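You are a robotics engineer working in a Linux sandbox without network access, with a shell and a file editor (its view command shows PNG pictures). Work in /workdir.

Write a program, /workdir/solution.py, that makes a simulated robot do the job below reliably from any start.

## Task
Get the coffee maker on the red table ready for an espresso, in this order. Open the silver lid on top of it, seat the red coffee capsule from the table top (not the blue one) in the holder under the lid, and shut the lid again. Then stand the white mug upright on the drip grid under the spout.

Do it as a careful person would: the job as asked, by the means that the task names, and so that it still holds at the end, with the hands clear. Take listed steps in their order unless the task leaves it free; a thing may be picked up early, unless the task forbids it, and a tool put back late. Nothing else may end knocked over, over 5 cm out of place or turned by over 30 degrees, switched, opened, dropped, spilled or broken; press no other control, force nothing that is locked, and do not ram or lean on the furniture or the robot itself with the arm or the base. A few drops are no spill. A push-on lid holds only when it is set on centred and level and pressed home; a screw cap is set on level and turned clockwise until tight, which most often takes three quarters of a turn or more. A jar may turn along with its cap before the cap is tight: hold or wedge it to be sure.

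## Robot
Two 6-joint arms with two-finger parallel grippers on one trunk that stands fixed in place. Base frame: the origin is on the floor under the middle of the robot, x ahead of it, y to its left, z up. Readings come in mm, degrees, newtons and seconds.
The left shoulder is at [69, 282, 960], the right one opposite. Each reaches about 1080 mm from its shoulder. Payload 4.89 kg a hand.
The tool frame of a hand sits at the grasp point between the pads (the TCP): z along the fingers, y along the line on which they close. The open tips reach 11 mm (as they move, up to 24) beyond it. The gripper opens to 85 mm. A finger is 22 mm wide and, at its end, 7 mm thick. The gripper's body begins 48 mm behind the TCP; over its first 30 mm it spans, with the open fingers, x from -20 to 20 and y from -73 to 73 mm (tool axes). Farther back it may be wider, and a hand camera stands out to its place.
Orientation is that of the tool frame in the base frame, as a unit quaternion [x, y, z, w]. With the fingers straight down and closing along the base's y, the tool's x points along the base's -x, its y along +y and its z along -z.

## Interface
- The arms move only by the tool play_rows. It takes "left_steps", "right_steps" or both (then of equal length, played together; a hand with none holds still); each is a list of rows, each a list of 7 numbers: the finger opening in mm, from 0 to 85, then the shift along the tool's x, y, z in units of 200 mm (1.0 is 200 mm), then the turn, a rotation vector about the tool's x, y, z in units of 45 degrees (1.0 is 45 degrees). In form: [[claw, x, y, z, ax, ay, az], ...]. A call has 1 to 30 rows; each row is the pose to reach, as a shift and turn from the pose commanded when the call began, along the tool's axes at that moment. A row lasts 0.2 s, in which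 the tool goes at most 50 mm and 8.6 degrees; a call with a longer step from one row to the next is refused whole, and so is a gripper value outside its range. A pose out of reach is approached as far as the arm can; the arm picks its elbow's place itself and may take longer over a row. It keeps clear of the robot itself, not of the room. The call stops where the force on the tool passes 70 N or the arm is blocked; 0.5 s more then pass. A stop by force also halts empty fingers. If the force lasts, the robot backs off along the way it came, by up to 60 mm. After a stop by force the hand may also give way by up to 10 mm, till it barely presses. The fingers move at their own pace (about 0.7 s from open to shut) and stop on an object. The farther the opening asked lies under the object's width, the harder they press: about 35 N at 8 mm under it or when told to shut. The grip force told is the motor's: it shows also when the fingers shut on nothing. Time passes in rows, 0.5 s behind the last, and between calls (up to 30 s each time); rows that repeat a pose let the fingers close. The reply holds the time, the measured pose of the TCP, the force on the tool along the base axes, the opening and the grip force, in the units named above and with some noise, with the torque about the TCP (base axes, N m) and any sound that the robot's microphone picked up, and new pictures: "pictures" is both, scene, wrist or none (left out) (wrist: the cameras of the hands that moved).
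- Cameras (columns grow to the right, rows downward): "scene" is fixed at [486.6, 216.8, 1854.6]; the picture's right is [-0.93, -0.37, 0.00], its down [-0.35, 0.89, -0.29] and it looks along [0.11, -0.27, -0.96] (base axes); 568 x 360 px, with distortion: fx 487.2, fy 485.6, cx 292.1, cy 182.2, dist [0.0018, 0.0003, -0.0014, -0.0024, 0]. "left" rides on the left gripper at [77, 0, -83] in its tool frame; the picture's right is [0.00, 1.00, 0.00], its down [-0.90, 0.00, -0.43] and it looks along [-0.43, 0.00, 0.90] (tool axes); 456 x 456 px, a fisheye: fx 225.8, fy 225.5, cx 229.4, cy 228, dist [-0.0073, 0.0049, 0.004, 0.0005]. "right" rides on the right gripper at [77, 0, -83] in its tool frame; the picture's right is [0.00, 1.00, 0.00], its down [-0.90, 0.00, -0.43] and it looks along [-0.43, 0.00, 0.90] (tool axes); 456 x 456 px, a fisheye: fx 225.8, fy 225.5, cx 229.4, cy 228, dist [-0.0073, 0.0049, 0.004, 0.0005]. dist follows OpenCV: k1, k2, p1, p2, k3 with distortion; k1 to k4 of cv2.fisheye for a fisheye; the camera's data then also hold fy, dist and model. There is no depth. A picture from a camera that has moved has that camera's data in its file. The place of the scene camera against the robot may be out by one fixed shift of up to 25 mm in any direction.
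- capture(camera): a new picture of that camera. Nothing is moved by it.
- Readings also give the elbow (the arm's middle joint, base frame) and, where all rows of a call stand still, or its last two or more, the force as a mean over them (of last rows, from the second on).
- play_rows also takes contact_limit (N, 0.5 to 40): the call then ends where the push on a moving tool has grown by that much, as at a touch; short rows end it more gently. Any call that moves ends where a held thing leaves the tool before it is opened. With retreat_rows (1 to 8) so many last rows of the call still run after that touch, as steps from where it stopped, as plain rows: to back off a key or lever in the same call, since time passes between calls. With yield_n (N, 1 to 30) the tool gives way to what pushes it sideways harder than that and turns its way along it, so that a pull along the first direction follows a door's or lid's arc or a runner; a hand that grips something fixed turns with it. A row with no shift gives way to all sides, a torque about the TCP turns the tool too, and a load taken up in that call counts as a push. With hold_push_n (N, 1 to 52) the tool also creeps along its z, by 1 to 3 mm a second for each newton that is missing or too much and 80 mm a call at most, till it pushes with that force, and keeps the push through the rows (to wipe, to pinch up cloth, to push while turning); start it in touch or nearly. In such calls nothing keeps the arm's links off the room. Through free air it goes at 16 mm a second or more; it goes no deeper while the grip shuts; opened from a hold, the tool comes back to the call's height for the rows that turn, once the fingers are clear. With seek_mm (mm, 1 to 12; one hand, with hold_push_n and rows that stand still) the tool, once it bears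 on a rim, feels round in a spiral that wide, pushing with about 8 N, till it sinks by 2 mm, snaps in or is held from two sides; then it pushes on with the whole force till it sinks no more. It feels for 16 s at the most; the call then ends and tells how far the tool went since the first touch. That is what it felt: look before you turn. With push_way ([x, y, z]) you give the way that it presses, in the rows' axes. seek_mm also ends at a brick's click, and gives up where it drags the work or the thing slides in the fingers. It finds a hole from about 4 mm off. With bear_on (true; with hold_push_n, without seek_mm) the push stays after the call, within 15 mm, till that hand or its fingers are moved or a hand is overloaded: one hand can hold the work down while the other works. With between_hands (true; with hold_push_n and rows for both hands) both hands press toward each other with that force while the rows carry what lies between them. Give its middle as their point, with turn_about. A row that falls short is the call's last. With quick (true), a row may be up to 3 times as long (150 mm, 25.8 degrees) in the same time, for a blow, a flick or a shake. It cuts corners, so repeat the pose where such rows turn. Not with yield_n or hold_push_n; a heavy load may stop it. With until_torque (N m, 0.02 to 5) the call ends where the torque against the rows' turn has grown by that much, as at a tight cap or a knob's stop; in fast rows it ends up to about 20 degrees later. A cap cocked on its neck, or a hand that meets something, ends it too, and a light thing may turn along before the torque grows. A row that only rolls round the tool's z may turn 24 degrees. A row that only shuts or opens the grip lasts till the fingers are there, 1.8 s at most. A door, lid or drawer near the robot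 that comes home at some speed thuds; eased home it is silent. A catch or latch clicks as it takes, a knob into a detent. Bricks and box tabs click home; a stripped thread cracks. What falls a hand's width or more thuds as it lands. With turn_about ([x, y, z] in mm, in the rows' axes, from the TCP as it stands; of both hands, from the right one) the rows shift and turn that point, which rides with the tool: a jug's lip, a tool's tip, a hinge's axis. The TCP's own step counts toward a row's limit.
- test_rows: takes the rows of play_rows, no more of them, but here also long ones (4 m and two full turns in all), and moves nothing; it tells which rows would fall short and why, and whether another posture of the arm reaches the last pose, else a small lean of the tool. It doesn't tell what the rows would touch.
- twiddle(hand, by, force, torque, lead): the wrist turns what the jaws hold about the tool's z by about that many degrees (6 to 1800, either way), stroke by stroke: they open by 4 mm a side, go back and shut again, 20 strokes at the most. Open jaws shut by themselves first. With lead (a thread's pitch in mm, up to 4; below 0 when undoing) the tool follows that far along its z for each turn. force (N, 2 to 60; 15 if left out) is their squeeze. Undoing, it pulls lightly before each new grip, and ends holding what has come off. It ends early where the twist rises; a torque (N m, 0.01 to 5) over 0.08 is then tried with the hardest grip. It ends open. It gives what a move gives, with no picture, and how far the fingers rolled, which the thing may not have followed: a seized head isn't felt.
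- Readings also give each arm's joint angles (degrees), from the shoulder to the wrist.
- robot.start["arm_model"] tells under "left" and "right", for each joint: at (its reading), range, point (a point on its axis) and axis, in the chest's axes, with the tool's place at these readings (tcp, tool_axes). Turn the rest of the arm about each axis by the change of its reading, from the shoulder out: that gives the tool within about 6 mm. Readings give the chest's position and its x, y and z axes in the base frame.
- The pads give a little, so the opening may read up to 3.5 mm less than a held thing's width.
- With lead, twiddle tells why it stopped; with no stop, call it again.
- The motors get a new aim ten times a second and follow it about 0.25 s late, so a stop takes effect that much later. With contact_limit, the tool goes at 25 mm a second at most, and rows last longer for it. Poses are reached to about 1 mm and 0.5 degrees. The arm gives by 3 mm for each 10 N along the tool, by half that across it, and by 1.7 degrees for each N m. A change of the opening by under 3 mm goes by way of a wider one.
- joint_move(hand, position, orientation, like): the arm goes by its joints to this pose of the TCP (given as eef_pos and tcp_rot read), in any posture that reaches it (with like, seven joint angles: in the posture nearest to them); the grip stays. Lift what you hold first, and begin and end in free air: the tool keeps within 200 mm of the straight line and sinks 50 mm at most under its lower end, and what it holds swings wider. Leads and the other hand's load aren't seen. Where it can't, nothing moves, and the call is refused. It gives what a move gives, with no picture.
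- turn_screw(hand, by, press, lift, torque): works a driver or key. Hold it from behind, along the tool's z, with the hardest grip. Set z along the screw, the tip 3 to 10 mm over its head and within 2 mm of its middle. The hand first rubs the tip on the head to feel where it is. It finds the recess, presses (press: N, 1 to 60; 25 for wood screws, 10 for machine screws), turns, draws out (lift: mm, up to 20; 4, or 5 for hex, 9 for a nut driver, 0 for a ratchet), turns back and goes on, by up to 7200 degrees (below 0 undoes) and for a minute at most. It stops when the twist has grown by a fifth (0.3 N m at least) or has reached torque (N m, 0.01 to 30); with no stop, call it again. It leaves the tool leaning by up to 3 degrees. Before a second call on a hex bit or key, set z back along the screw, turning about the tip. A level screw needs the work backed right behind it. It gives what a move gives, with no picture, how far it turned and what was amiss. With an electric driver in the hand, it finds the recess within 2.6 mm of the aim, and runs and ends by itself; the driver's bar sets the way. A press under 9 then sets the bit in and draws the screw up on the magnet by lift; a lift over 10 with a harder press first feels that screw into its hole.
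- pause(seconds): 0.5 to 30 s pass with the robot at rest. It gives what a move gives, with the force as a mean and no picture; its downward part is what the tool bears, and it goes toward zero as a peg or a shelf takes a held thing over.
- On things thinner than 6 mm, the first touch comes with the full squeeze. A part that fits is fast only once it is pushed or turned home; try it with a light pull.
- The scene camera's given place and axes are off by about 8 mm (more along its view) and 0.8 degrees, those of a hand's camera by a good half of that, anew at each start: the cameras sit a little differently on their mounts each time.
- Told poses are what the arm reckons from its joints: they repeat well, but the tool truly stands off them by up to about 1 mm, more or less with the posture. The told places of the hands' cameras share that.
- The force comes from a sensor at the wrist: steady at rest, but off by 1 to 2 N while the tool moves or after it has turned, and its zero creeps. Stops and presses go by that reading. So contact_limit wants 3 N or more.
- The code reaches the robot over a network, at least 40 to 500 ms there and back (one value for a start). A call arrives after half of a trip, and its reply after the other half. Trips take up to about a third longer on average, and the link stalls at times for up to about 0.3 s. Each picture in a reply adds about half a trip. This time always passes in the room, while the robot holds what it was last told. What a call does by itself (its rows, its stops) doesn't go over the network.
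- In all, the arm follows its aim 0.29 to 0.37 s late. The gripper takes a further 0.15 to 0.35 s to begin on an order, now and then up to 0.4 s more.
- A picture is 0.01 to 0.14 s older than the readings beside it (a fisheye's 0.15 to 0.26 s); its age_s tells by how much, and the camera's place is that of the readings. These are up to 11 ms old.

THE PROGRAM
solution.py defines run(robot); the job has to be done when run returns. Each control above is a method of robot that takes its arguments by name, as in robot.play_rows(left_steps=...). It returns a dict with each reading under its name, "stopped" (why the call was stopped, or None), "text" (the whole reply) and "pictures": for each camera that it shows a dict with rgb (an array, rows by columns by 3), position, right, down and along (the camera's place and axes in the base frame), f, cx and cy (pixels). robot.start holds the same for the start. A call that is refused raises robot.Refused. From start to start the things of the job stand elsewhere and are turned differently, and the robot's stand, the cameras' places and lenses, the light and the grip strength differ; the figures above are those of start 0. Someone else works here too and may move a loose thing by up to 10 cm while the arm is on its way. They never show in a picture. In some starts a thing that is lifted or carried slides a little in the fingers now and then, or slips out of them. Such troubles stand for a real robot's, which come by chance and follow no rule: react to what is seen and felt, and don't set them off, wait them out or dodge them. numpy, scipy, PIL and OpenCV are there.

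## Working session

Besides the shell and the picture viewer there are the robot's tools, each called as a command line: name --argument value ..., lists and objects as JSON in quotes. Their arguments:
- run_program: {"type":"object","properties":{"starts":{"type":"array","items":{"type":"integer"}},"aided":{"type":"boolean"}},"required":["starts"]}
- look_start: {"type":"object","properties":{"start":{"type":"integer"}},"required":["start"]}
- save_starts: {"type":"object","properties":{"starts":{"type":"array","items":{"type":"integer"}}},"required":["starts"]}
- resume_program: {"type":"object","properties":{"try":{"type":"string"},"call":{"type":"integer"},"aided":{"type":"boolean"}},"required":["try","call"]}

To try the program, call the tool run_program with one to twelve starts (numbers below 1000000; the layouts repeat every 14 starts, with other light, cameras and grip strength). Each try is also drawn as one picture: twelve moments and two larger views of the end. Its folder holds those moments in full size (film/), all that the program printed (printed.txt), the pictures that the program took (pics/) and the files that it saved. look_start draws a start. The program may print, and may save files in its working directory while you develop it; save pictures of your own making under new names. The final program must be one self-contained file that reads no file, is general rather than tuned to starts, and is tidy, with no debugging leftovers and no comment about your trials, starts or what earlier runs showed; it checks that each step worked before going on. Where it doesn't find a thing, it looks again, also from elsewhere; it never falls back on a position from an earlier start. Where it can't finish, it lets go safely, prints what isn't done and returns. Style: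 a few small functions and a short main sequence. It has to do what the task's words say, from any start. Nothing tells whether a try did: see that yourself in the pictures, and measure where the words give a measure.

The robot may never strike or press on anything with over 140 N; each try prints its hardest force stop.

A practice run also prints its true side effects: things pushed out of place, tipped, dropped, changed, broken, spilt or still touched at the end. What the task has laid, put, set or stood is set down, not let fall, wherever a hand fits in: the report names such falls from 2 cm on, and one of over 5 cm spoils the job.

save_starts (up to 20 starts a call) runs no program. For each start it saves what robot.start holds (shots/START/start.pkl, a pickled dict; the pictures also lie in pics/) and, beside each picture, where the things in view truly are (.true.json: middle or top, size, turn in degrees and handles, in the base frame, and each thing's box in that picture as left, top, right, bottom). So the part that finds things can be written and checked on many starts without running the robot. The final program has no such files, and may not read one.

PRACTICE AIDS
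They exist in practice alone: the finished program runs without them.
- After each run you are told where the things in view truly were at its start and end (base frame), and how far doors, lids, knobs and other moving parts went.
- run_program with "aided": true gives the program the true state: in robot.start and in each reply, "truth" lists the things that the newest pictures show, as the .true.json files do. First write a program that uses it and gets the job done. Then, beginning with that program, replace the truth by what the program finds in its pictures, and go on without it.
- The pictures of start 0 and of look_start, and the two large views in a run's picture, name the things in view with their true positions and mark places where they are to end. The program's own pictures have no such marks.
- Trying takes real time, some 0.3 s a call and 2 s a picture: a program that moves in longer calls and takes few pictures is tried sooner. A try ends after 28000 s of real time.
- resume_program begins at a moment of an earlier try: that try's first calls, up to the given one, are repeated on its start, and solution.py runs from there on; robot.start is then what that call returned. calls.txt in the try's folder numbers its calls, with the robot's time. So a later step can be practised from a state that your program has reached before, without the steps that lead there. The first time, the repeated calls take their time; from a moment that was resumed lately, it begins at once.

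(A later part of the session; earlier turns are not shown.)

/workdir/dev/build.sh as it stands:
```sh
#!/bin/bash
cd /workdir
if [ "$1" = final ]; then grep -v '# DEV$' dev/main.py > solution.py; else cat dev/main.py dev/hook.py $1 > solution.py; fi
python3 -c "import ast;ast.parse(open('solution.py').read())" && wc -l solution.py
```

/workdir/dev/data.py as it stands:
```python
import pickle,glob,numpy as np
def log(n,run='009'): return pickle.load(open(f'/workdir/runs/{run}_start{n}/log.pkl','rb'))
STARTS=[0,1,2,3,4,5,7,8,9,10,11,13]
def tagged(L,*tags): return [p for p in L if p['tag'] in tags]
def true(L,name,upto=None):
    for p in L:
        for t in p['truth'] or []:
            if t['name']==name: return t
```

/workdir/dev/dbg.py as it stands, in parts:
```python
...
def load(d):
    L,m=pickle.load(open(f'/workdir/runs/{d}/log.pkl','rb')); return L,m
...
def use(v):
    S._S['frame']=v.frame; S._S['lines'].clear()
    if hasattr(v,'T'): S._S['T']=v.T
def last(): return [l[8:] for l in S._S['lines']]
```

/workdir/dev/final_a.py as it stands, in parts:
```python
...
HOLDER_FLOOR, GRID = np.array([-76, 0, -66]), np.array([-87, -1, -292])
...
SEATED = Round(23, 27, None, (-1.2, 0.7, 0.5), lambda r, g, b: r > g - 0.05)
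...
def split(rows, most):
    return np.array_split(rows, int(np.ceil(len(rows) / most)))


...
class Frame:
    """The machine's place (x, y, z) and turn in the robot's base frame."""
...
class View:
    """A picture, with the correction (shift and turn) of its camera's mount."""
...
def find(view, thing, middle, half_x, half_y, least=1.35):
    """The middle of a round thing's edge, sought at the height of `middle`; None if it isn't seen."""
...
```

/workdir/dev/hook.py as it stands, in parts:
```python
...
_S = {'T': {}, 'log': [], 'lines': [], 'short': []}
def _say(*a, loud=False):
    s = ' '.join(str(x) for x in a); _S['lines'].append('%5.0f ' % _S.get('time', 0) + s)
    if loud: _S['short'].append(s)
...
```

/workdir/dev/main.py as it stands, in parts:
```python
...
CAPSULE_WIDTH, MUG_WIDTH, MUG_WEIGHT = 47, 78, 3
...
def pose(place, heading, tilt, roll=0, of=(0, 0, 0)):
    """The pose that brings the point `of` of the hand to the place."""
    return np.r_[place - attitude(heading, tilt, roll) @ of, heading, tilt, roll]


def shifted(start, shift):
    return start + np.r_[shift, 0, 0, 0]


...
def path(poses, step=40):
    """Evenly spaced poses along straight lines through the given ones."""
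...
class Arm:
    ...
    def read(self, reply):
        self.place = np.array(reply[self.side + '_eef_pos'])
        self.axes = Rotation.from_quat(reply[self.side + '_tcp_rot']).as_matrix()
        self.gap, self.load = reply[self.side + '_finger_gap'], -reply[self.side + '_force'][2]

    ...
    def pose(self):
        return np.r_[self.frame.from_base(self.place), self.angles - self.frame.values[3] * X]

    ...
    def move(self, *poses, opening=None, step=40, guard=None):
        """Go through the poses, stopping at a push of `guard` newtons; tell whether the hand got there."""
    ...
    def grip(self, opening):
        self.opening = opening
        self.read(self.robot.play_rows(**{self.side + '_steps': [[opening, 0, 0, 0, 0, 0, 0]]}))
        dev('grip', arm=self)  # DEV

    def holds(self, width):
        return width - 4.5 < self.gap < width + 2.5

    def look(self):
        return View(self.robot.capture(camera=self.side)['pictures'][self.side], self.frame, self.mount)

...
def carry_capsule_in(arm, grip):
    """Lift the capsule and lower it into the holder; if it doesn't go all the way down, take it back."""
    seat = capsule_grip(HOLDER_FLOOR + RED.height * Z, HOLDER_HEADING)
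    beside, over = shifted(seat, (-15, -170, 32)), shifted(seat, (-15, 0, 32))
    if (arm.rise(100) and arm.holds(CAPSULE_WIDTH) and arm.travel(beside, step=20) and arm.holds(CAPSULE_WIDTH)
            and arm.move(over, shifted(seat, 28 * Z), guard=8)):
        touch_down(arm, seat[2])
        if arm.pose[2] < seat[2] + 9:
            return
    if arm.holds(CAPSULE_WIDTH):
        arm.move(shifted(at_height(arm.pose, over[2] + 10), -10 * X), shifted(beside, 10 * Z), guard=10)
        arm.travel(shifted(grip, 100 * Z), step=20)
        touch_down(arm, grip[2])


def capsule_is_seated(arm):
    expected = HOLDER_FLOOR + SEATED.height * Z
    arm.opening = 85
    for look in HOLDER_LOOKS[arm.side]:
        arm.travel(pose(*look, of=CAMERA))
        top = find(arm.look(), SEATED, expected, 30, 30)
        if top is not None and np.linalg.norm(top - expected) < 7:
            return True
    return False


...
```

View /workdir/v/t40.png

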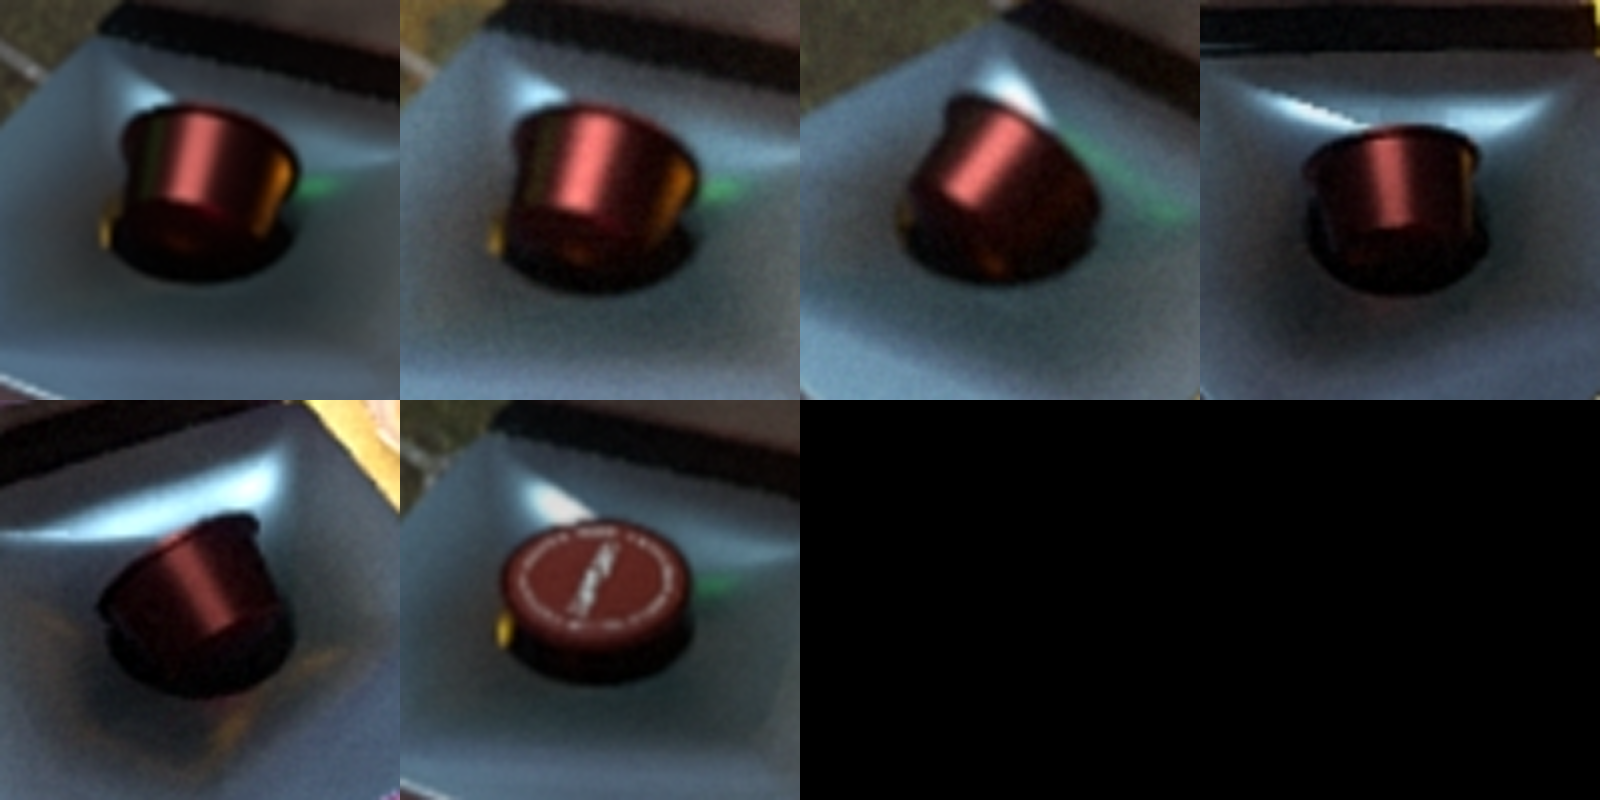

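```bash
cd /workdir; grep -h 'find red.* -39\. \]' runs/01[3-6]_*/trace.txt runs/020_*/trace.txt | awk '{for(i=1;i<=NF;i++) if($i=="score") print $(i+1)+$(i+3)}' | sort -n | tr '\n' ' '; cd dev; cat > t41.py <<'E'
from dbg import *
import json
R=[]
for d in sorted(glob.glob('../runs/017_start*')):
    n=int(d.split('start')[1]); piv=np.array([t for t in json.load(open(f'../shots/{n%14}/pics/000_scene.true.json'))['things'] if t['name']=='coffee maker lid'][0]['pivot'])
    for f in sorted(glob.glob(d+'/pics/*_right.png')):
        j=json.load(open(f[:-4]+'.json'))
        if abs(j['position'][2]-piv[2]-95)<12 and j['position'][1]-piv[1]>-135:
            j['rgb']=np.array(Image.open(f).convert('RGB')); j['position']=np.array(j['position']); F=Frame(); F.values[:3]=piv; v=View(j,F); use(v); find(v,SEATED,HOLDER_FLOOR+27*Z,30,30); print(n,last()[0][:70])
E
./build.sh; python3 t41.py; cp final_a.py ../solution.py
```

```text
0.62 0.62 0.73 0.75 0.96 0.98 1.03 1.04 1.11 1.11 1.12 1.23 1.23 1.39 1.68 1.68 1.7 1.72 1.72 1.72 1.74 1.74 1.75 1.75 1.76 1.77 1.77 1.77 1.77 1.77 1.77 1.78 1.78 1.78 1.78 1.78 1.78 1.78 1.79 1.79 1.79 1.79 1.79 1.79 1.79 1.8 1.8 1.81 1.82 1.83 1.83 880 solution.py
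100 find red [-82.2  -0.8 -39. ] score 0.79 share 1.00 r 22.9 OK err None 
101 find red [-77.3  -4.5 -39. ] score 0.79 share 0.97 r 22.3 OK err None 
102 find red [-72.3   1.1 -39. ] score 0.78 share 0.97 r 23.0 OK err None 
103 find red [-76.3  -0.7 -39. ] score 0.86 share 1.00 r 21.6 OK err None 
104 find red [-76.4  -0.7 -39. ] score 0.64 share 0.90 r 23.1 OK err None 
105 find red [-81.4  -4.8 -39. ] score 0.77 share 1.00 r 23.1 OK err None 
106 find red [-70.8   3.8 -39. ] score 0.76 share 1.00 r 23.2 OK err None 
107 find red [-68.8   0.  -39. ] score 0.83 share 0.94 r 22.0 OK err None 
108 find red [-81.   -3.7 -39. ] score 0.82 share 0.94 r 22.3 OK err None 
109 find red [-80.5  -1.8 -39. ] score 0.78 share 0.94 r 22.7 OK err None 
```

```bash
cd /workdir; grep -h 'find red.* -39\. \].* OK' runs/01[3-6]_*/trace.txt runs/020_*/trace.txt | python3 -c "
import sys,re,numpy as np
print(sorted(round(float(np.linalg.norm(np.array(re.search(r'\[(.*?)\]',l)[1].split(),float)-[-76,0,-39])),1) for l in sys.stdin))"
```

```text
[0.3, 0.3, 0.4, 0.4, 0.5, 0.6, 0.7, 0.7, 0.7, 0.8, 0.9, 1.0, 1.1, 1.1, 1.1, 1.2, 1.3, 1.3, 1.3, 1.3, 1.4, 1.7, 1.9, 2.0, 2.0, 2.0, 2.1, 2.1, 2.5, 2.7, 2.7, 2.8, 3.0, 3.2, 3.4, 3.4, 4.8, 5.3]
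```

```bash
cd /workdir/dev; python3 - <<'E'
s=open('main.py').read()
def rep(a,b):
    global s
    assert s.count(a)==1,(s.count(a),a)
    s=s.replace(a,b)
rep("            and arm.move(over, shifted(seat, 28 * Z), guard=8)):","            and arm.move(over, shifted(seat, 28 * Z), guard=8) and arm.holds(CAPSULE_WIDTH)):")
rep("top = find(arm.look(), SEATED, expected, 30, 30)","top = find(arm.look(), SEATED, expected, 30, 30, least=1.45)")
open('main.py','w').write(s)
E
cat > inject2.py <<'E'

# fault injection: let the mug slide down once near the tray, at a place that depends on the layout
_move0 = Arm.move
def _move1(self, *poses, **k):
    if self.side == 'right' and self.opening == 66 and abs(self.pose[4] - 62) < 3 and not _S.get('hit'):
        y = _S.setdefault('v', {0: -125, 1: -75, 2: -50, 3: -20}[int(round(_S['yaw0'])) % 4])
        if self.pose[1] < y <= poses[-1][1]:
            P = path([self.pose, *poses], 3); _move0(self, P[np.argmax(P[:, 1] >= y)], **k)
            _S['hit'] = 1; self.grip(85); self.grip(66); _say('INJECT', self.pose[:3], loud=True)
            poses = [p for p in poses if p[1] > self.pose[1]] or [poses[-1]]
    return _move0(self, *poses, **k)
Arm.move = _move1
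def open_lid(l, r): _S['yaw0'] = _S['T']['mug']['yaw']
def seat_capsule(l, r): pass
def shut_lid(l, r): pass
E
./build.sh dev/inject2.py
```

```text
895 solution.py
```

run_program --starts '[210,213,212,216,217,215]' --aided true

```text
start 210: the program ran to its end; ended at 321 s after 145 calls; force stops 0; side effects: none; picture: runs/021_start210/film.png
truly, at the start (base frame, mm): coffee maker lid middle [728.0, 135.0, 1003.0], turned to -0.0 degrees (shut 0.0, open 100.0); coffee capsule middle [717.0, -11.0, 734.0], turned -49.0 degrees; mug middle [803.0, -152.0, 769.0], turned -140.0 degrees; coffee maker cup stand top [708.0, 134.0, 732.0], turned -90.0 degrees
truly, at the end (base frame, mm): coffee maker lid middle [728.0, 135.0, 1003.0], turned to -0.0 degrees (shut 0.0, open 100.0); coffee capsule middle [760.0, 1.0, 734.0], turned -60.0 degrees; mug middle [714.0, 151.0, 780.0], turned 71.0 degrees; coffee maker cup stand top [708.0, 134.0, 732.0], turned -90.0 degrees
truly, parts that move: coffee maker lid turns from 0 (shut) to 100 (open) degrees: -0 at the start, -0 to -0 on the way, -0 at the end; espresso button slides from 0 (shut) to 2 (open) mm: -0 at the start, -0 to -0 on the way, -0 at the end; lungo button slides from 0 (shut) to 2 (open) mm: -0 at the start, -0 to -0 on the way, -0 at the end; yellow bottle lamp button slides from 0 (shut) to 2 (open) mm: -0 at the start, -0 to -0 on the way, -0 at the end; upper red drawer slides from 0 (shut) to 240 (open) mm: 0 at the start, 0 to 0 on the way, 0 at the end; lower red drawer slides from 0 (shut) to 240 (open) mm: 0 at the start, 0 to 0 on the way, 0 at the end
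cal [-1.3 -0.9  2.4 -0.7] | mug [  27. -274.] [ 0.3 -0.1] h -141 -140.0 | mug [ -87. -272.] [ 0.8 -0.7] h 72 72.0 |   move right [ -99.2 -152.3 -201.4   25.    62.     0. ] off [ 0.1  0.1 14.1] gap 78.9 F [0.6, 0.0, -2.6] guard 5 stopped in row 1: T held [19.9 11.8 28.3] tilt 1 | mug [-109. -157.] [-0.3  0.9] h 66 65.0 | INJECT [ -99.4 -121.5 -204.5] |   move right [ -99.1 -151.6 -204.    25.    62.     0. ] off [-0.3  0.2 11.5] gap 79.2 F [0.6, 0.2, -1.9] guard 5 stopped in row 2: T held [40.3 12.3 38. ] tilt 0 | mug [ -99. -151.] [-0.6  0.6] h 69 70.0

start 213: the program ran to its end; ended at 388 s after 177 calls; force stops 0; side effects: capsule espresso tipped; picture: runs/021_start213/film.png
truly, at the start (base frame, mm): coffee maker lid middle [728.0, 135.0, 1003.0], turned to -0.0 degrees (shut 0.0, open 100.0); coffee capsule middle [750.0, -3.0, 734.0], turned -158.0 degrees; mug middle [807.0, -212.0, 769.0], turned -119.0 degrees; coffee maker cup stand top [708.0, 134.0, 732.0], turned -90.0 degrees
truly, at the end (base frame, mm): coffee maker lid middle [728.0, 135.0, 1003.0], turned to -0.0 degrees (shut 0.0, open 100.0); coffee capsule middle [870.0, 6.0, 741.0], turned -148.0 degrees; mug middle [714.0, 149.0, 780.0], turned 67.0 degrees; coffee maker cup stand top [709.0, 151.0, 732.0], turned -90.0 degrees
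truly, parts that move: coffee maker lid turns from 0 (shut) to 100 (open) degrees: -0 at the start, -0 to -0 on the way, -0 at the end; espresso button slides from 0 (shut) to 2 (open) mm: -0 at the start, -0 to -0 on the way, -0 at the end; lungo button slides from 0 (shut) to 2 (open) mm: -0 at the start, -0 to -0 on the way, -0 at the end; yellow bottle lamp button slides from 0 (shut) to 2 (open) mm: -0 at the start, -0 to -0 on the way, -0 at the end; upper red drawer slides from 0 (shut) to 240 (open) mm: 0 at the start, 0 to 0 on the way, 0 at the end; lower red drawer slides from 0 (shut) to 240 (open) mm: 0 at the start, 0 to 0 on the way, 0 at the end
cal [-0.1 -0.6  1.6  0.2] | mug [  20. -330.] [0.2 0.4] h -120 -119.0 | mug [ -87. -332.] [-0.1 -0.7] h 75 72.0 |   move right [ -99.1 -151.9 -202.4   25.    62.     0. ] off [ 0.1  0.1 13.2] gap 79.1 F [-0.5, 0.2, -2.7] guard 5 stopped in row 1: T held [18.4 11.2 27.7] tilt 0 | mug [-108. -158.] [-0.2  0.4] h 9 7.0 | mug [ -87. -190.] [-0.3  0.4] h 69 68.0 | INJECT [ -99.5  -73.9 -203.8] |   move right [ -99.1 -152.2 -213.7   25.    62.     0. ] off [-0.  -0.2  1.9] gap 79.1 F [0.2, -0.5, 0.0] guard 5 stopped in row 3: T held [31.8 12.9 29.3] tilt 2 | mug [-102. -152.] [-0.5  0.2] h 75 72.0

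start 212: the program ran to its end; ended at 194 s after 92 calls; force stops 0; side effects: mug tipped; picture: runs/021_start212/film.png
truly, at the start (base frame, mm): coffee maker lid middle [778.0, 185.0, 1003.0], turned to -0.0 degrees (shut 0.0, open 100.0); coffee capsule middle [735.0, -10.0, 734.0], turned 95.0 degrees; mug middle [762.0, -219.0, 769.0], turned -14.0 degrees; coffee maker cup stand top [758.0, 184.0, 732.0], turned -90.0 degrees
truly, at the end (base frame, mm): coffee maker lid middle [778.0, 185.0, 1003.0], turned to -0.0 degrees (shut 0.0, open 100.0); coffee capsule middle [737.0, -20.0, 734.0], turned 97.0 degrees; mug middle [752.0, 87.0, 755.0], turned -179.0 degrees; coffee maker cup stand top [758.0, 184.0, 732.0], turned -90.0 degrees; yellow bottle lamp button middle [1034.0, 21.0, 1035.0], slid to -0.0 (shut 0.0, open 2.0); lungo button middle [944.0, 155.0, 1027.0], slid to -0.0 (shut 0.0, open 2.0); espresso button middle [944.0, 215.0, 1027.0], slid to -0.0 (shut 0.0, open 2.0); capsule coffee maker middle [886.0, 184.0, 873.0], turned -90.0 degrees; yellow bottle lamp middle [1034.0, 20.0, 878.0], turned -70.0 degrees; coffee capsule middle [880.0, 0.0, 735.0], turned -90.0 degrees; coffee cup middle [1021.0, -166.0, 762.0], turned -68.0 degrees
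truly, parts that move: coffee maker lid turns from 0 (shut) to 100 (open) degrees: -0 at the start, -0 to -0 on the way, -0 at the end; lungo button slides from 0 (shut) to 2 (open) mm: -0 at the start, -0 to -0 on the way, -0 at the end; espresso button slides from 0 (shut) to 2 (open) mm: -0 at the start, -0 to -0 on the way, -0 at the end; yellow bottle lamp button slides from 0 (shut) to 2 (open) mm: -0 at the start, -0 to -0 on the way, -0 at the end; upper red drawer slides from 0 (shut) to 240 (open) mm: 0 at the start, 0 to 0 on the way, 0 at the end; lower red drawer slides from 0 (shut) to 240 (open) mm: 0 at the start, 0 to 0 on the way, 0 at the end
Not done: stand the mug on the grid (it is not to be seen on the table).
cal [ 0.4 -0.  -0.6 -0.2] | mug [ -99. -400.] [0.5 0.3] h -15 -14.0 | mug [ -88. -379.] [-0.7  0.6] h 72 71.0 |   move right [ -99.3 -151.7 -202.8   25.    62.     0. ] off [-0.2 -0.2 12.8] gap 78.8 F [1.6, 0.8, 0.8] guard 5 stopped in row 1: T held [16.3 12.  26.2] tilt 1

start 216: the program ran to its end; ended at 249 s after 118 calls; force stops 0; side effects: none; picture: runs/021_start216/film.png
truly, at the start (base frame, mm): coffee maker lid middle [828.0, 235.0, 1003.0], turned to -0.0 degrees (shut 0.0, open 100.0); coffee capsule middle [852.0, 61.0, 734.0], turned -1.0 degrees; mug middle [853.0, -92.0, 769.0], turned -129.0 degrees; coffee maker cup stand top [808.0, 234.0, 732.0], turned -90.0 degrees
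truly, at the end (base frame, mm): coffee maker lid middle [828.0, 235.0, 1003.0], turned to -0.0 degrees (shut 0.0, open 100.0); coffee capsule middle [853.0, 60.0, 734.0], turned 0.0 degrees; mug middle [813.0, 253.0, 780.0], turned 75.0 degrees; coffee maker cup stand top [808.0, 234.0, 732.0], turned -90.0 degrees
truly, parts that move: coffee maker lid turns from 0 (shut) to 100 (open) degrees: -0 at the start, -0 to -0 on the way, -0 at the end; lungo button slides from 0 (shut) to 2 (open) mm: -0 at the start, -0 to -0 on the way, -0 at the end; espresso button slides from 0 (shut) to 2 (open) mm: -0 at the start, -0 to -0 on the way, -0 at the end; yellow bottle lamp button slides from 0 (shut) to 2 (open) mm: -0 at the start, -0 to -0 on the way, -0 at the end; upper red drawer slides from 0 (shut) to 240 (open) mm: 0 at the start, 0 to 0 on the way, 0 at the end; lower red drawer slides from 0 (shut) to 240 (open) mm: 0 at the start, 0 to 0 on the way, 0 at the end
cal [ 0.2 -1.  -0.7 -0.5] | mug [ -28. -312.] [0.5 0.5] h -132 -129.0 | mug [ -88. -308.] [-0.4  0.5] h 75 74.0 | INJECT [ -94.8  -19.9 -204.7] | mug [ -99. -153.] [ 0.6 -0.6] h 72 73.0

start 217: the program ran to its end; ended at 219 s after 99 calls; force stops 0; side effects: mug tipped; picture: runs/021_start217/film.png
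truly, at the start (base frame, mm): coffee maker lid middle [778.0, 185.0, 1003.0], turned to -0.0 degrees (shut 0.0, open 100.0); coffee capsule middle [752.0, -8.0, 734.0], turned 0.0 degrees; mug middle [805.0, -206.0, 769.0], turned -96.0 degrees; coffee maker cup stand top [758.0, 184.0, 732.0], turned -90.0 degrees
truly, at the end (base frame, mm): coffee maker lid middle [778.0, 185.0, 1003.0], turned to -0.0 degrees (shut 0.0, open 100.0); coffee capsule middle [779.0, -31.0, 734.0], turned 35.0 degrees; mug middle [726.0, 92.0, 755.0], turned -169.0 degrees; coffee maker cup stand top [758.0, 187.0, 732.0], turned -90.0 degrees; yellow bottle lamp button middle [1034.0, 21.0, 1035.0], slid to -0.0 (shut 0.0, open 2.0); lungo button middle [944.0, 155.0, 1028.0], slid to -0.0 (shut 0.0, open 2.0); espresso button middle [944.0, 215.0, 1027.0], slid to -0.0 (shut 0.0, open 2.0); capsule coffee maker middle [886.0, 184.0, 873.0], turned -90.0 degrees; yellow bottle lamp middle [1034.0, 20.0, 878.0], turned -70.0 degrees; coffee capsule middle [880.0, 0.0, 735.0], turned -90.0 degrees
truly, parts that move: coffee maker lid turns from 0 (shut) to 100 (open) degrees: -0 at the start, -0 to -0 on the way, -0 at the end; espresso button slides from 0 (shut) to 2 (open) mm: -0 at the start, -0 to -0 on the way, -0 at the end; lungo button slides from 0 (shut) to 2 (open) mm: -0 at the start, -0 to -0 on the way, -0 at the end; yellow bottle lamp button slides from 0 (shut) to 2 (open) mm: -0 at the start, -0 to -0 on the way, -0 at the end; upper red drawer slides from 0 (shut) to 240 (open) mm: 0 at the start, 0 to 0 on the way, 0 at the end; lower red drawer slides from 0 (shut) to 240 (open) mm: 0 at the start, 0 to 0 on the way, 0 at the end
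Not done: stand the mug on the grid (it is not to be seen on the table).
cal [-2.  -0.8  3.8  0.2] | mug [ -39. -372.] [-1.3  0.2] h -96 -96.0 | mug [ -88. -371.] [-0.4  0.3] h 72 69.0 |   move right [ -99.2 -152.2 -189.2   25.    62.     0. ] off [ 0.3  0.2 26.4] gap 79.7 F [-0.1, 0.0, -1.9] guard 5 stopped in row 1: T held [32.1 11.8 34.5] tilt 0

start 215: the program ran to its end; ended at 398 s after 213 calls; force stops 0; side effects: none; picture: runs/021_start215/film.png
truly, at the start (base frame, mm): coffee maker lid middle [728.0, 135.0, 1003.0], turned to -0.0 degrees (shut 0.0, open 100.0); coffee capsule middle [733.0, 7.0, 734.0], turned 109.0 degrees; mug middle [747.0, -208.0, 769.0], turned 57.0 degrees; coffee maker cup stand top [708.0, 134.0, 732.0], turned -90.0 degrees
truly, at the end (base frame, mm): coffee maker lid middle [728.0, 135.0, 1003.0], turned to -0.0 degrees (shut 0.0, open 100.0); coffee capsule middle [786.0, 22.0, 734.0], turned 92.0 degrees; mug middle [716.0, 150.0, 780.0], turned 70.0 degrees; coffee maker cup stand top [709.0, 152.0, 732.0], turned -90.0 degrees
truly, parts that move: coffee maker lid turns from 0 (shut) to 100 (open) degrees: -0 at the start, -0 to -0 on the way, -0 at the end; lungo button slides from 0 (shut) to 2 (open) mm: -0 at the start, -0 to -0 on the way, -0 at the end; espresso button slides from 0 (shut) to 2 (open) mm: -0 at the start, -0 to -0 on the way, -0 at the end; yellow bottle lamp button slides from 0 (shut) to 2 (open) mm: -0 at the start, -0 to -0 on the way, -0 at the end; upper red drawer slides from 0 (shut) to 240 (open) mm: 0 at the start, 0 to 0 on the way, 0 at the end; lower red drawer slides from 0 (shut) to 240 (open) mm: 0 at the start, 0 to 0 on the way, 0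 at the end
cal [-0.3  0.1 -0.   0.4] | mug [ -61. -357.] [-0.9  1. ] h 57 57.0 | mug [ -87. -361.] [-0.4  0.6] h 72 70.0 |   move right [ -93.1 -276.5 -183.2   26.1   62.     0. ] off [  1.6 -31.1  -0.3] gap 66.4 F [0.2, 1.3, -0.7] guard 10 stopped in row 3: the held thing left the tool; the commanded pose is now the measured one |   move right [ -94.6 -277.2 -210.    26.1   62.     0. ] off [-1.5 -0.7  5.6] gap 66.4 F [-0.4, -0.6, 0.1] guard 5 stopped in row 2: T | mug [-108. -336.] [0.3 0.3] h 36 36.0 | mug [ -88. -339.] [0.4 0.1] h 72 71.0 |   move right [ -99.  -152.  -202.3   25.    62.     0. ] off [ 0.   0.  13.3] gap 78.8 F [0.1, 0.1, -1.8] guard 5 stopped in row 1: T held [17.3 12.4 26.2] tilt 0 | mug [-112. -160.] [-0.7  0.7] h 33 30.0 | mug [ -86. -209.] [-0.3  0.8] h 69 67.0 | INJECT [ -99.8  -74.5 -204. ] |   move right [ -98.5 -152.2 -214.2   25.    62.     0. ] off [-0.  -0.4  1.4] g
```

```bash
cd /workdir/dev; python3 - <<'E'
s=open('inject2.py').read()
s=s[:s.index('def open_lid')]+'''_open0 = open_lid
def open_lid(l, r): _S['yaw0'] = _S['T']['mug']['yaw']; _open0(l, r)
'''
open('inject2.py','w').write(s)
E
./build.sh dev/inject2.py
```

```text
894 solution.py
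```

run_program --starts '[217,213,212,214,215,219]' --aided true

```text
start 217: the program ran to its end; ended at 472 s after 221 calls; force stops 0; side effects: none; picture: runs/022_start217/film.png
truly, at the start (base frame, mm): coffee maker lid middle [778.0, 185.0, 1003.0], turned to -0.0 degrees (shut 0.0, open 100.0); coffee capsule middle [752.0, -8.0, 734.0], turned 0.0 degrees; mug middle [805.0, -206.0, 769.0], turned -96.0 degrees; coffee maker cup stand top [758.0, 184.0, 732.0], turned -90.0 degrees
truly, at the end (base frame, mm): coffee maker lid middle [777.0, 185.0, 1004.0], turned to 0.9 degrees (shut 0.0, open 100.0); mug middle [765.0, 200.0, 780.0], turned 70.0 degrees; coffee maker cup stand top [758.0, 184.0, 732.0], turned -90.0 degrees
truly, parts that move: coffee maker lid turns from 0 (shut) to 100 (open) degrees: -0 at the start, -0 to 96.8 on the way, 0.9 at the end; espresso button slides from 0 (shut) to 2 (open) mm: -0 at the start, -0 to -0 on the way, -0 at the end; lungo button slides from 0 (shut) to 2 (open) mm: -0 at the start, -0 to -0 on the way, -0 at the end; yellow bottle lamp button slides from 0 (shut) to 2 (open) mm: -0 at the start, -0 to -0 on the way, -0 at the end; upper red drawer slides from 0 (shut) to 240 (open) mm: 0 at the start, 0 to 0 on the way, 0 at the end; lower red drawer slides from 0 (shut) to 240 (open) mm: 0 at the start, 0 to 0 on the way, 0 at the end
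cal [-2.  -0.7  3.9  0.2] | red [ -93. -192.] [-1.4 -0.4] | lid 1.1 True [-2.3 -0.9  4.   0.3] 0.9 | mug [ -39. -372.] [-0.8 -0.1] h -96 -96.0 | mug [ -88. -369.] [-2.1  1.5] h 72 70.0 |   move right [ -99.1 -151.9 -208.5   25.    62.     0. ] off [ 0.2 -0.1  7.1] gap 78.7 F [0.7, -0.5, -0.4] guard 5 stopped in row 2: T held [39.9 12.3 34.7] tilt 1 | mug [-102. -152.] [-2.9  0.3] h 72 72.0 | INJECT [ -99.5 -122.5 -204.1] |   move right [ -98.5 -151.9 -203.9   25.    62.     0. ] off [ 0.7  0.5 11.7] gap 79.0 F [-0.1, 0.2, -1.4] guard 5 stopped in row 1: T held [42.3 11.9 40. ] tilt 0 | mug [ -97. -149.] [-1.9  2.6] h 72 71.0 |   move right [ -99.4 -152.4 -208.6   25.    62.     0. ] off [-0.1  0.   7. ] gap 78.4 F [-0.1, -0.2, 1.5] guard 5 stopped in row 2: T held [39.1 13.5 36.1] tilt 0 | mug [ -99. -152.] [-1.3  0. ] h 75 75.0

start 213: the program ran to its end; ended at 464 s after 200 calls; force stops 0; side effects: none; picture: runs/022_start213/film.png
truly, at the start (base frame, mm): coffee maker lid middle [728.0, 135.0, 1003.0], turned to -0.0 degrees (shut 0.0, open 100.0); coffee capsule middle [750.0, -3.0, 734.0], turned -158.0 degrees; mug middle [807.0, -212.0, 769.0], turned -119.0 degrees; coffee maker cup stand top [708.0, 134.0, 732.0], turned -90.0 degrees
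truly, at the end (base frame, mm): coffee maker lid middle [727.0, 135.0, 1004.0], turned to 0.9 degrees (shut 0.0, open 100.0); mug middle [715.0, 149.0, 780.0], turned 65.0 degrees; coffee maker cup stand top [709.0, 144.0, 732.0], turned -90.0 degrees
truly, parts that move: coffee maker lid turns from 0 (shut) to 100 (open) degrees: -0 at the start, -0 to 98 on the way, 0.9 at the end; espresso button slides from 0 (shut) to 2 (open) mm: -0 at the start, -0 to -0 on the way, -0 at the end; lungo button slides from 0 (shut) to 2 (open) mm: -0 at the start, -0 to -0 on the way, -0 at the end; yellow bottle lamp button slides from 0 (shut) to 2 (open) mm: -0 at the start, -0 to -0 on the way, -0 at the end; upper red drawer slides from 0 (shut) to 240 (open) mm: 0 at the start, 0 to 0 on the way, 0 at the end; lower red drawer slides from 0 (shut) to 240 (open) mm: 0 at the start, 0 to 0 on the way, 0 at the end
cal [-0.1 -0.6  1.6  0.2] | red [ -45. -138.] [ 0.3 -0.5] | red [ -30. -198.] [ 0.5 -0.2] | lid 0.9 True [-0.2 -0.8  1.6  0.2] 0.9 | mug [  20. -330.] [0.1 0.6] h -120 -119.0 | mug [ -87. -330.] [0.4 0.4] h 75 72.0 | INJECT [ -98.8  -74.8 -204.8] | mug [-100. -151.] [-0.7  0.6] h 75 70.0

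start 212: the program ran to its end; ended at 373 s after 171 calls; force stops 0; side effects: none; picture: runs/022_start212/film.png
truly, at the start (base frame, mm): coffee maker lid middle [778.0, 185.0, 1003.0], turned to -0.0 degrees (shut 0.0, open 100.0); coffee capsule middle [735.0, -10.0, 734.0], turned 95.0 degrees; mug middle [762.0, -219.0, 769.0], turned -14.0 degrees; coffee maker cup stand top [758.0, 184.0, 732.0], turned -90.0 degrees
truly, at the end (base frame, mm): coffee maker lid middle [777.0, 185.0, 1004.0], turned to 0.9 degrees (shut 0.0, open 100.0); mug middle [763.0, 202.0, 780.0], turned 72.0 degrees
truly, parts that move: coffee maker lid turns from 0 (shut) to 100 (open) degrees: -0 at the start, -0 to 97.9 on the way, 0.9 at the end; lungo button slides from 0 (shut) to 2 (open) mm: -0 at the start, -0 to -0 on the way, -0 at the end; espresso button slides from 0 (shut) to 2 (open) mm: -0 at the start, -0 to -0 on the way, -0 at the end; yellow bottle lamp button slides from 0 (shut) to 2 (open) mm: -0 at the start, -0 to -0 on the way, -0 at the end; upper red drawer slides from 0 (shut) to 240 (open) mm: 0 at the start, 0 to 0 on the way, 0 at the end; lower red drawer slides from 0 (shut) to 240 (open) mm: 0 at the start, 0 to 0 on the way, 0 at the end
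cal [ 0.4 -0.  -0.6 -0.2] | red [-109. -195.] [0.4 0.1] | lid 1.0 True [-0.1  0.2 -0.6 -0.2] 0.9 | mug [ -99. -399.] [-0.1  1. ] h -15 -14.0 | mug [ -87. -379.] [ 0.7 -0.1] h 72 71.0 | INJECT [ -99.   -46.8 -204.4] | mug [-104. -154.] [ 0.4 -0.4] h 69 71.0

start 214: the program ran to its end; ended at 419 s after 195 calls; force stops 0; side effects: none; picture: runs/022_start214/film.png
truly, at the start (base frame, mm): coffee maker lid middle [778.0, 185.0, 1003.0], turned to -0.0 degrees (shut 0.0, open 100.0); coffee capsule middle [753.0, 41.0, 734.0], turned -47.0 degrees; mug middle [849.0, -184.0, 770.0], turned -50.0 degrees; coffee maker cup stand top [758.0, 184.0, 732.0], turned -90.0 degrees
truly, at the end (base frame, mm): coffee maker lid middle [777.0, 185.0, 1004.0], turned to 0.9 degrees (shut 0.0, open 100.0); mug middle [765.0, 201.0, 780.0], turned 68.0 degrees
truly, parts that move: coffee maker lid turns from 0 (shut) to 100 (open) degrees: -0 at the start, -0 to 97 on the way, 0.9 at the end; lungo button slides from 0 (shut) to 2 (open) mm: -0 at the start, -0 to -0 on the way, -0 at the end; espresso button slides from 0 (shut) to 2 (open) mm: -0 at the start, -0 to -0 on the way, -0 at the end; yellow bottle lamp button slides from 0 (shut) to 2 (open) mm: -0 at the start, -0 to -0 on the way, -0 at the end; upper red drawer slides from 0 (shut) to 240 (open) mm: 0 at the start, 0 to 0 on the way, 0 at the end; lower red drawer slides from 0 (shut) to 240 (open) mm: 0 at the start, 0 to 0 on the way, 0 at the end
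cal [-0.1 -0.  -0.2 -0. ] | red [ -92. -144.] [-0.1 -0. ] | red [ -43. -226.] [0.6 0.6] | lid 0.8 True [-0.2  0.1 -0.1  0.1] 0.9 | mug [  -7. -355.] [ 1.1 -0.1] h -48 -50.0 | mug [ -89. -360.] [0.4 0.3] h 72 69.0 | INJECT [-100.   -47.3 -204.3] | mug [ -98. -151.] [0.5 0.5] h 69 67.0

start 215: the program ran to its end; ended at 464 s after 222 calls; force stops 0; side effects: none; picture: runs/022_start215/film.png
truly, at the start (base frame, mm): coffee maker lid middle [728.0, 135.0, 1003.0], turned to -0.0 degrees (shut 0.0, open 100.0); coffee capsule middle [733.0, 7.0, 734.0], turned 109.0 degrees; mug middle [747.0, -208.0, 769.0], turned 57.0 degrees; coffee maker cup stand top [708.0, 134.0, 732.0], turned -90.0 degrees
truly, at the end (base frame, mm): coffee maker lid middle [727.0, 135.0, 1004.0], turned to 0.9 degrees (shut 0.0, open 100.0); mug middle [713.0, 149.0, 779.0], turned 72.0 degrees; coffee maker cup stand top [710.0, 170.0, 732.0], turned -90.0 degrees
truly, parts that move: coffee maker lid turns from 0 (shut) to 100 (open) degrees: -0 at the start, -0 to 96.9 on the way, 0.9 at the end; lungo button slides from 0 (shut) to 2 (open) mm: -0 at the start, -0 to -0 on the way, -0 at the end; espresso button slides from 0 (shut) to 2 (open) mm: -0 at the start, -0 to -0 on the way, -0 at the end; yellow bottle lamp button slides from 0 (shut) to 2 (open) mm: -0 at the start, -0 to -0 on the way, -0 at the end; upper red drawer slides from 0 (shut) to 240 (open) mm: 0 at the start, 0 to 0 on the way, 0 at the end; lower red drawer slides from 0 (shut) to 240 (open) mm: 0 at the start, 0 to 0 on the way, 0 at the end
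cal [-0.4  0.   0.7  0.4] | red [ -63. -128.] [-0.6 -0.7] | lid 1.1 True [-0.9  0.3  0.7  0.4] 0.9 | mug [ -60. -358.] [-0.9  0.4] h 57 57.0 |   move right [ -86.7 -360.1 -206.7   23.     0.     0. ] off [ 0.3 -0.   7.3] gap 78.3 F [0.2, 0.3, -1.9] guard 5 stopped in row 2: T held [-6.3 14.1 49. ] tilt 0 | mug [ -91. -361.] [-0.2  0.9] h 81 78.0 | INJECT [ -99.   -74.3 -204.2] |   move right [ -99.6 -152.3 -203.7   25.    62.     0. ] off [ 0.2 -0.4 11.9] gap 78.3 F [0.6, -0.1, -3.3] guard 5 stopped in row 1: T held [38.9 15.4 33.3] tilt 3 | mug [-103. -152.] [-1.4 -0.4] h 78 77.0 | mug [-101. -152.] [-1.   1.1] h 75 74.0 |   move right [-103.6 -153.3 -203.9   30.    62.     0. ] off [-0.1  0.  11.7] gap 78.8 F [0.0, -0.1, 0.8] guard 5 stopped in row 1: T held [42.6 14.2 32.5] tilt 0 | mug [-105. -154.] [-0.7  0.4] h 84 86.0

start 219: the program ran to its end; ended at 350 s after 171 calls; force stops 0; side effects: none; picture: runs/022_start219/film.png
truly, at the start (base frame, mm): coffee maker lid middle [778.0, 185.0, 1003.0], turned to -0.0 degrees (shut 0.0, open 100.0); coffee capsule middle [735.0, 45.0, 734.0], turned 34.0 degrees; mug middle [770.0, -104.0, 769.0], turned 3.0 degrees; coffee maker cup stand top [758.0, 184.0, 732.0], turned -90.0 degrees
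truly, at the end (base frame, mm): coffee maker lid middle [777.0, 185.0, 1004.0], turned to 0.9 degrees (shut 0.0, open 100.0); mug middle [763.0, 201.0, 780.0], turned 72.0 degrees
truly, parts that move: coffee maker lid turns from 0 (shut) to 100 (open) degrees: -0 at the start, -0 to 97.2 on the way, 0.9 at the end; lungo button slides from 0 (shut) to 2 (open) mm: -0 at the start, -0 to -0 on the way, -0 at the end; espresso button slides from 0 (shut) to 2 (open) mm: -0 at the start, -0 to -0 on the way, -0 at the end; yellow bottle lamp button slides from 0 (shut) to 2 (open) mm: -0 at the start, -0 to -0 on the way, -0 at the end; upper red drawer slides from 0 (shut) to 240 (open) mm: 0 at the start, 0 to 0 on the way, 0 at the end; lower red drawer slides from 0 (shut) to 240 (open) mm: 0 at the start, 0 to 0 on the way, 0 at the end
cal [-0.2 -0.2 -0.9 -0.5] | red [-108. -140.] [0.5 0.6] | lid 0.9 True [-0.9 -0.3 -0.9 -0.4] 0.9 | mug [ -91. -289.] [-0.7  1.2] h 3 3.0 | mug [ -86. -288.] [ 0.6 -0.2] h 72 70.0 | INJECT [ -95.2  -19.4 -203.6] | mug [-101. -152.] [-0.2  0.7] h 69 70.0
```

```bash
cd /workdir; cp dev/final_a.py solution.py; sed -n '/DONE shut/,$p' runs/022_start215/trace.txt | grep 'held\|INJECT\|grip right' | sed 's/  */ /g; s/stopped in row \([0-9]*\): T/STOP/; s/move right //; s/off \[[^]]*\]//; s/gap [0-9.]*//' | awk '/ 62\. /||/INJECT/||/grip/' | cut -c1-130
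```

```text
 232 grip right 66 78.3
 241 grip right 85 85.3
 266 grip right 66 79.1
 268 [ -93.7 -363. -204.6 36. 62. 0. ]   F [-0.2, 0.3, -3.4] guard 10 held [17.1 12.1 27.6] tilt 0
 271 [ -94.5 -304.7 -204.3 32.9 62. 0. ]   F [-0.4, -0.5, -2.3] guard 10 held [17.4 11.8 28. ] tilt 0
 275 [ -96.8 -245.6 -204.4 29.9 62. 0. ]   F [0.1, -0.6, -2.9] guard 10 held [18.8 13.4 26.9] tilt 1
 278 [ -98.5 -199.5 -204.9 27.4 62. 0. ]   F [0.3, -0.6, -3.0] guard 10 held [18.8 13.1 28. ] tilt 0
 281 [ -99.1 -151.3 -204.1 25. 62. 0. ]   F [0.3, 0.4, -3.1] guard 10 held [19. 13.5 27.3] tilt 1
 284 [ -99.6 -152.5 -221. 25. 62. 0. ]   F [-0.3, -0.2, -2.1] guard 4 held [18.8 13.5 27.8] tilt 1
 287 [ -99.3 -116.2 -204.6 25. 62. 0. ]   F [0.0, -0.3, -3.7] guard 10 held [18.6 13.1 27.3] tilt 0
 290 [ -99.4 -74.7 -204.8 25. 62. 0. ]   F [0.1, 0.1, -3.0] guard 10 held [18.5 13.1 26.7] tilt 1
 292 grip right 85 85.3
 293 grip right 66 78.8
 293 INJECT [ -99. -74.3 -204.2]
 295 [-100.4 -56.5 -204.3 25. 62. 0. ]   F [-0.1, -2.0, 2.6] guard 10 held [30.1 15.4 29.4] tilt 3
 297 [-100. -56. -204.3 25. 62. 0. ]   F [0.6, 0.2, 1.1] guard 4 STOP held [30.4 15. 28.8] tilt 3
 302 [ -99.8 -151.9 -195.4 25. 62. 0. ]   F [0.0, 0.3, -2.8] guard 10 held [39.2 14.9 33.4] tilt 3
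 304 [ -99.6 -152.3 -203.7 25. 62. 0. ]   F [0.6, -0.1, -3.3] guard 5 STOP held [38.9 15.4 33.3] tilt 3
 305 grip right 85 85.3
 333 grip right 66 78.8
 335 [-105.2 -152.8 -205.2 33. 62. 0. ]   F [0.0, -0.8, -3.5] guard 10 held [17.8 11.7 29.2] tilt 0
 336 [ -99.3 -152.2 -204.5 25. 62. 0. ]   F [-0.9, 0.6, -2.4] guard 10 held [17.8 12.3 28.9] tilt 0
 339 [ -98.9 -151.9 -220.8 25. 62. 0. ]   F [0.7, 0.1, -2.2] guard 4 held [17.3 12. 29. ] tilt 0
 342 [-100.1 -116.6 -204.4 25. 62. 0. ]   F [-0.1, -0.5, -3.6] guard 10 held [17.9 12. 28.7] tilt 0
 346 [ -99.5 -56.1 -204.8 25. 62. 0. ]   F [0.5, 0.0, -2.2] guard 10 held [17.6 12.3 28.6] tilt 0
 350 [ -89.6 -2.3 -203.3 25. 62. 0. ]   F [-0.6, -1.3, -0.1] guard 10 held [31.8 13. 30.4] tilt 1
 351 [ -89.2 -2.6 -203.5 25. 62. 0. ]   F [0.7, -0.1, 1.1] guard 4 STOP held [31.8 13. 30.3] tilt 1
 359 [-100. -151.3 -194.5 25. 62. 0. ]   F [0.0, 0.8, -2.8] guard 10 held [31.9 12.2 29.7] tilt 1
 361 [ -99.4 -151.3 -213.8 25. 62. 0. ]   F [0.2, -0.5, 1.0] guard 5 held [32.7 13.3 29.8] tilt 1
 362 [ -99.4 -151.6 -213.9 25. 62. 0. ]   F [0.6, -0.3, 1.1] guard 4 STOP held [32.6 13.5 29.9] tilt 1
 364 grip right 85 85.3
 399 grip right 66 78.8
 401 [-103.3 -153.2 -203.9 30. 62. 0. ]   F [0.3, -0.9, 1.6] guard 10 held [42.5 14.3 32.5] tilt 0
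 402 [-103.5 -153.3 -203.9 30. 62. 0. ]   F [0.1, 0.3, 1.2] guard 4 STOP held [42.5 14.3 32.5] tilt 0
 404 [-103.6 -153.3 -203.9 30. 62. 0. ]   F [0.0, -0.1, 0.8] guard 5 STOP held [42.6 14.2 32.5] tilt 0
 405 grip right 85 85.3
 433 grip right 66 78.3
 435 [-106.9 -155.7 -205.1 39. 62. 0. ]   F [0.4, -0.2, -2.9] guard 10 held [17.9 13.2 27.3] tilt 0
 436 [ -99.5 -152.2 -205.2 25. 62. 0. ]   F [-0.1, -0.6, -2.5] guard 10 held [18.7 13.2 27.6] tilt 0
 439 [ -99.2 -152.3 -219.9 25. 62. 0. ]   F [0.0, 0.0, -2.7] guard 4 held [18.2 13.5 27.1] tilt 0
 442 [ -99.3 -116.3 -204.6 25. 62. 0. ]   F [0.8, -0.3, -3.1] guard 10 held [18.7 12.5 26.9] tilt 0
 446 [ -99.4 -56.1 -205.3 25. 62. 0. ]   F [-0.4, -0.7, -2.4] guard 10 held [18.1 13.2 26.6] tilt 0
 450 [ -89.7 -2.6 -204.5 25. 62. 0. ]   F [-0.1, 0.5, -2.3] guard 10 held [18.3 12.6 27.5] tilt 0
 452 [ -89.7 -2. -216.3 25. 62. 0. ]   F [0.0, 0.4, -2.0] guard 4 STOP held [18.8 12.8 27.6] tilt 0
 454 grip right 85 85.3
```

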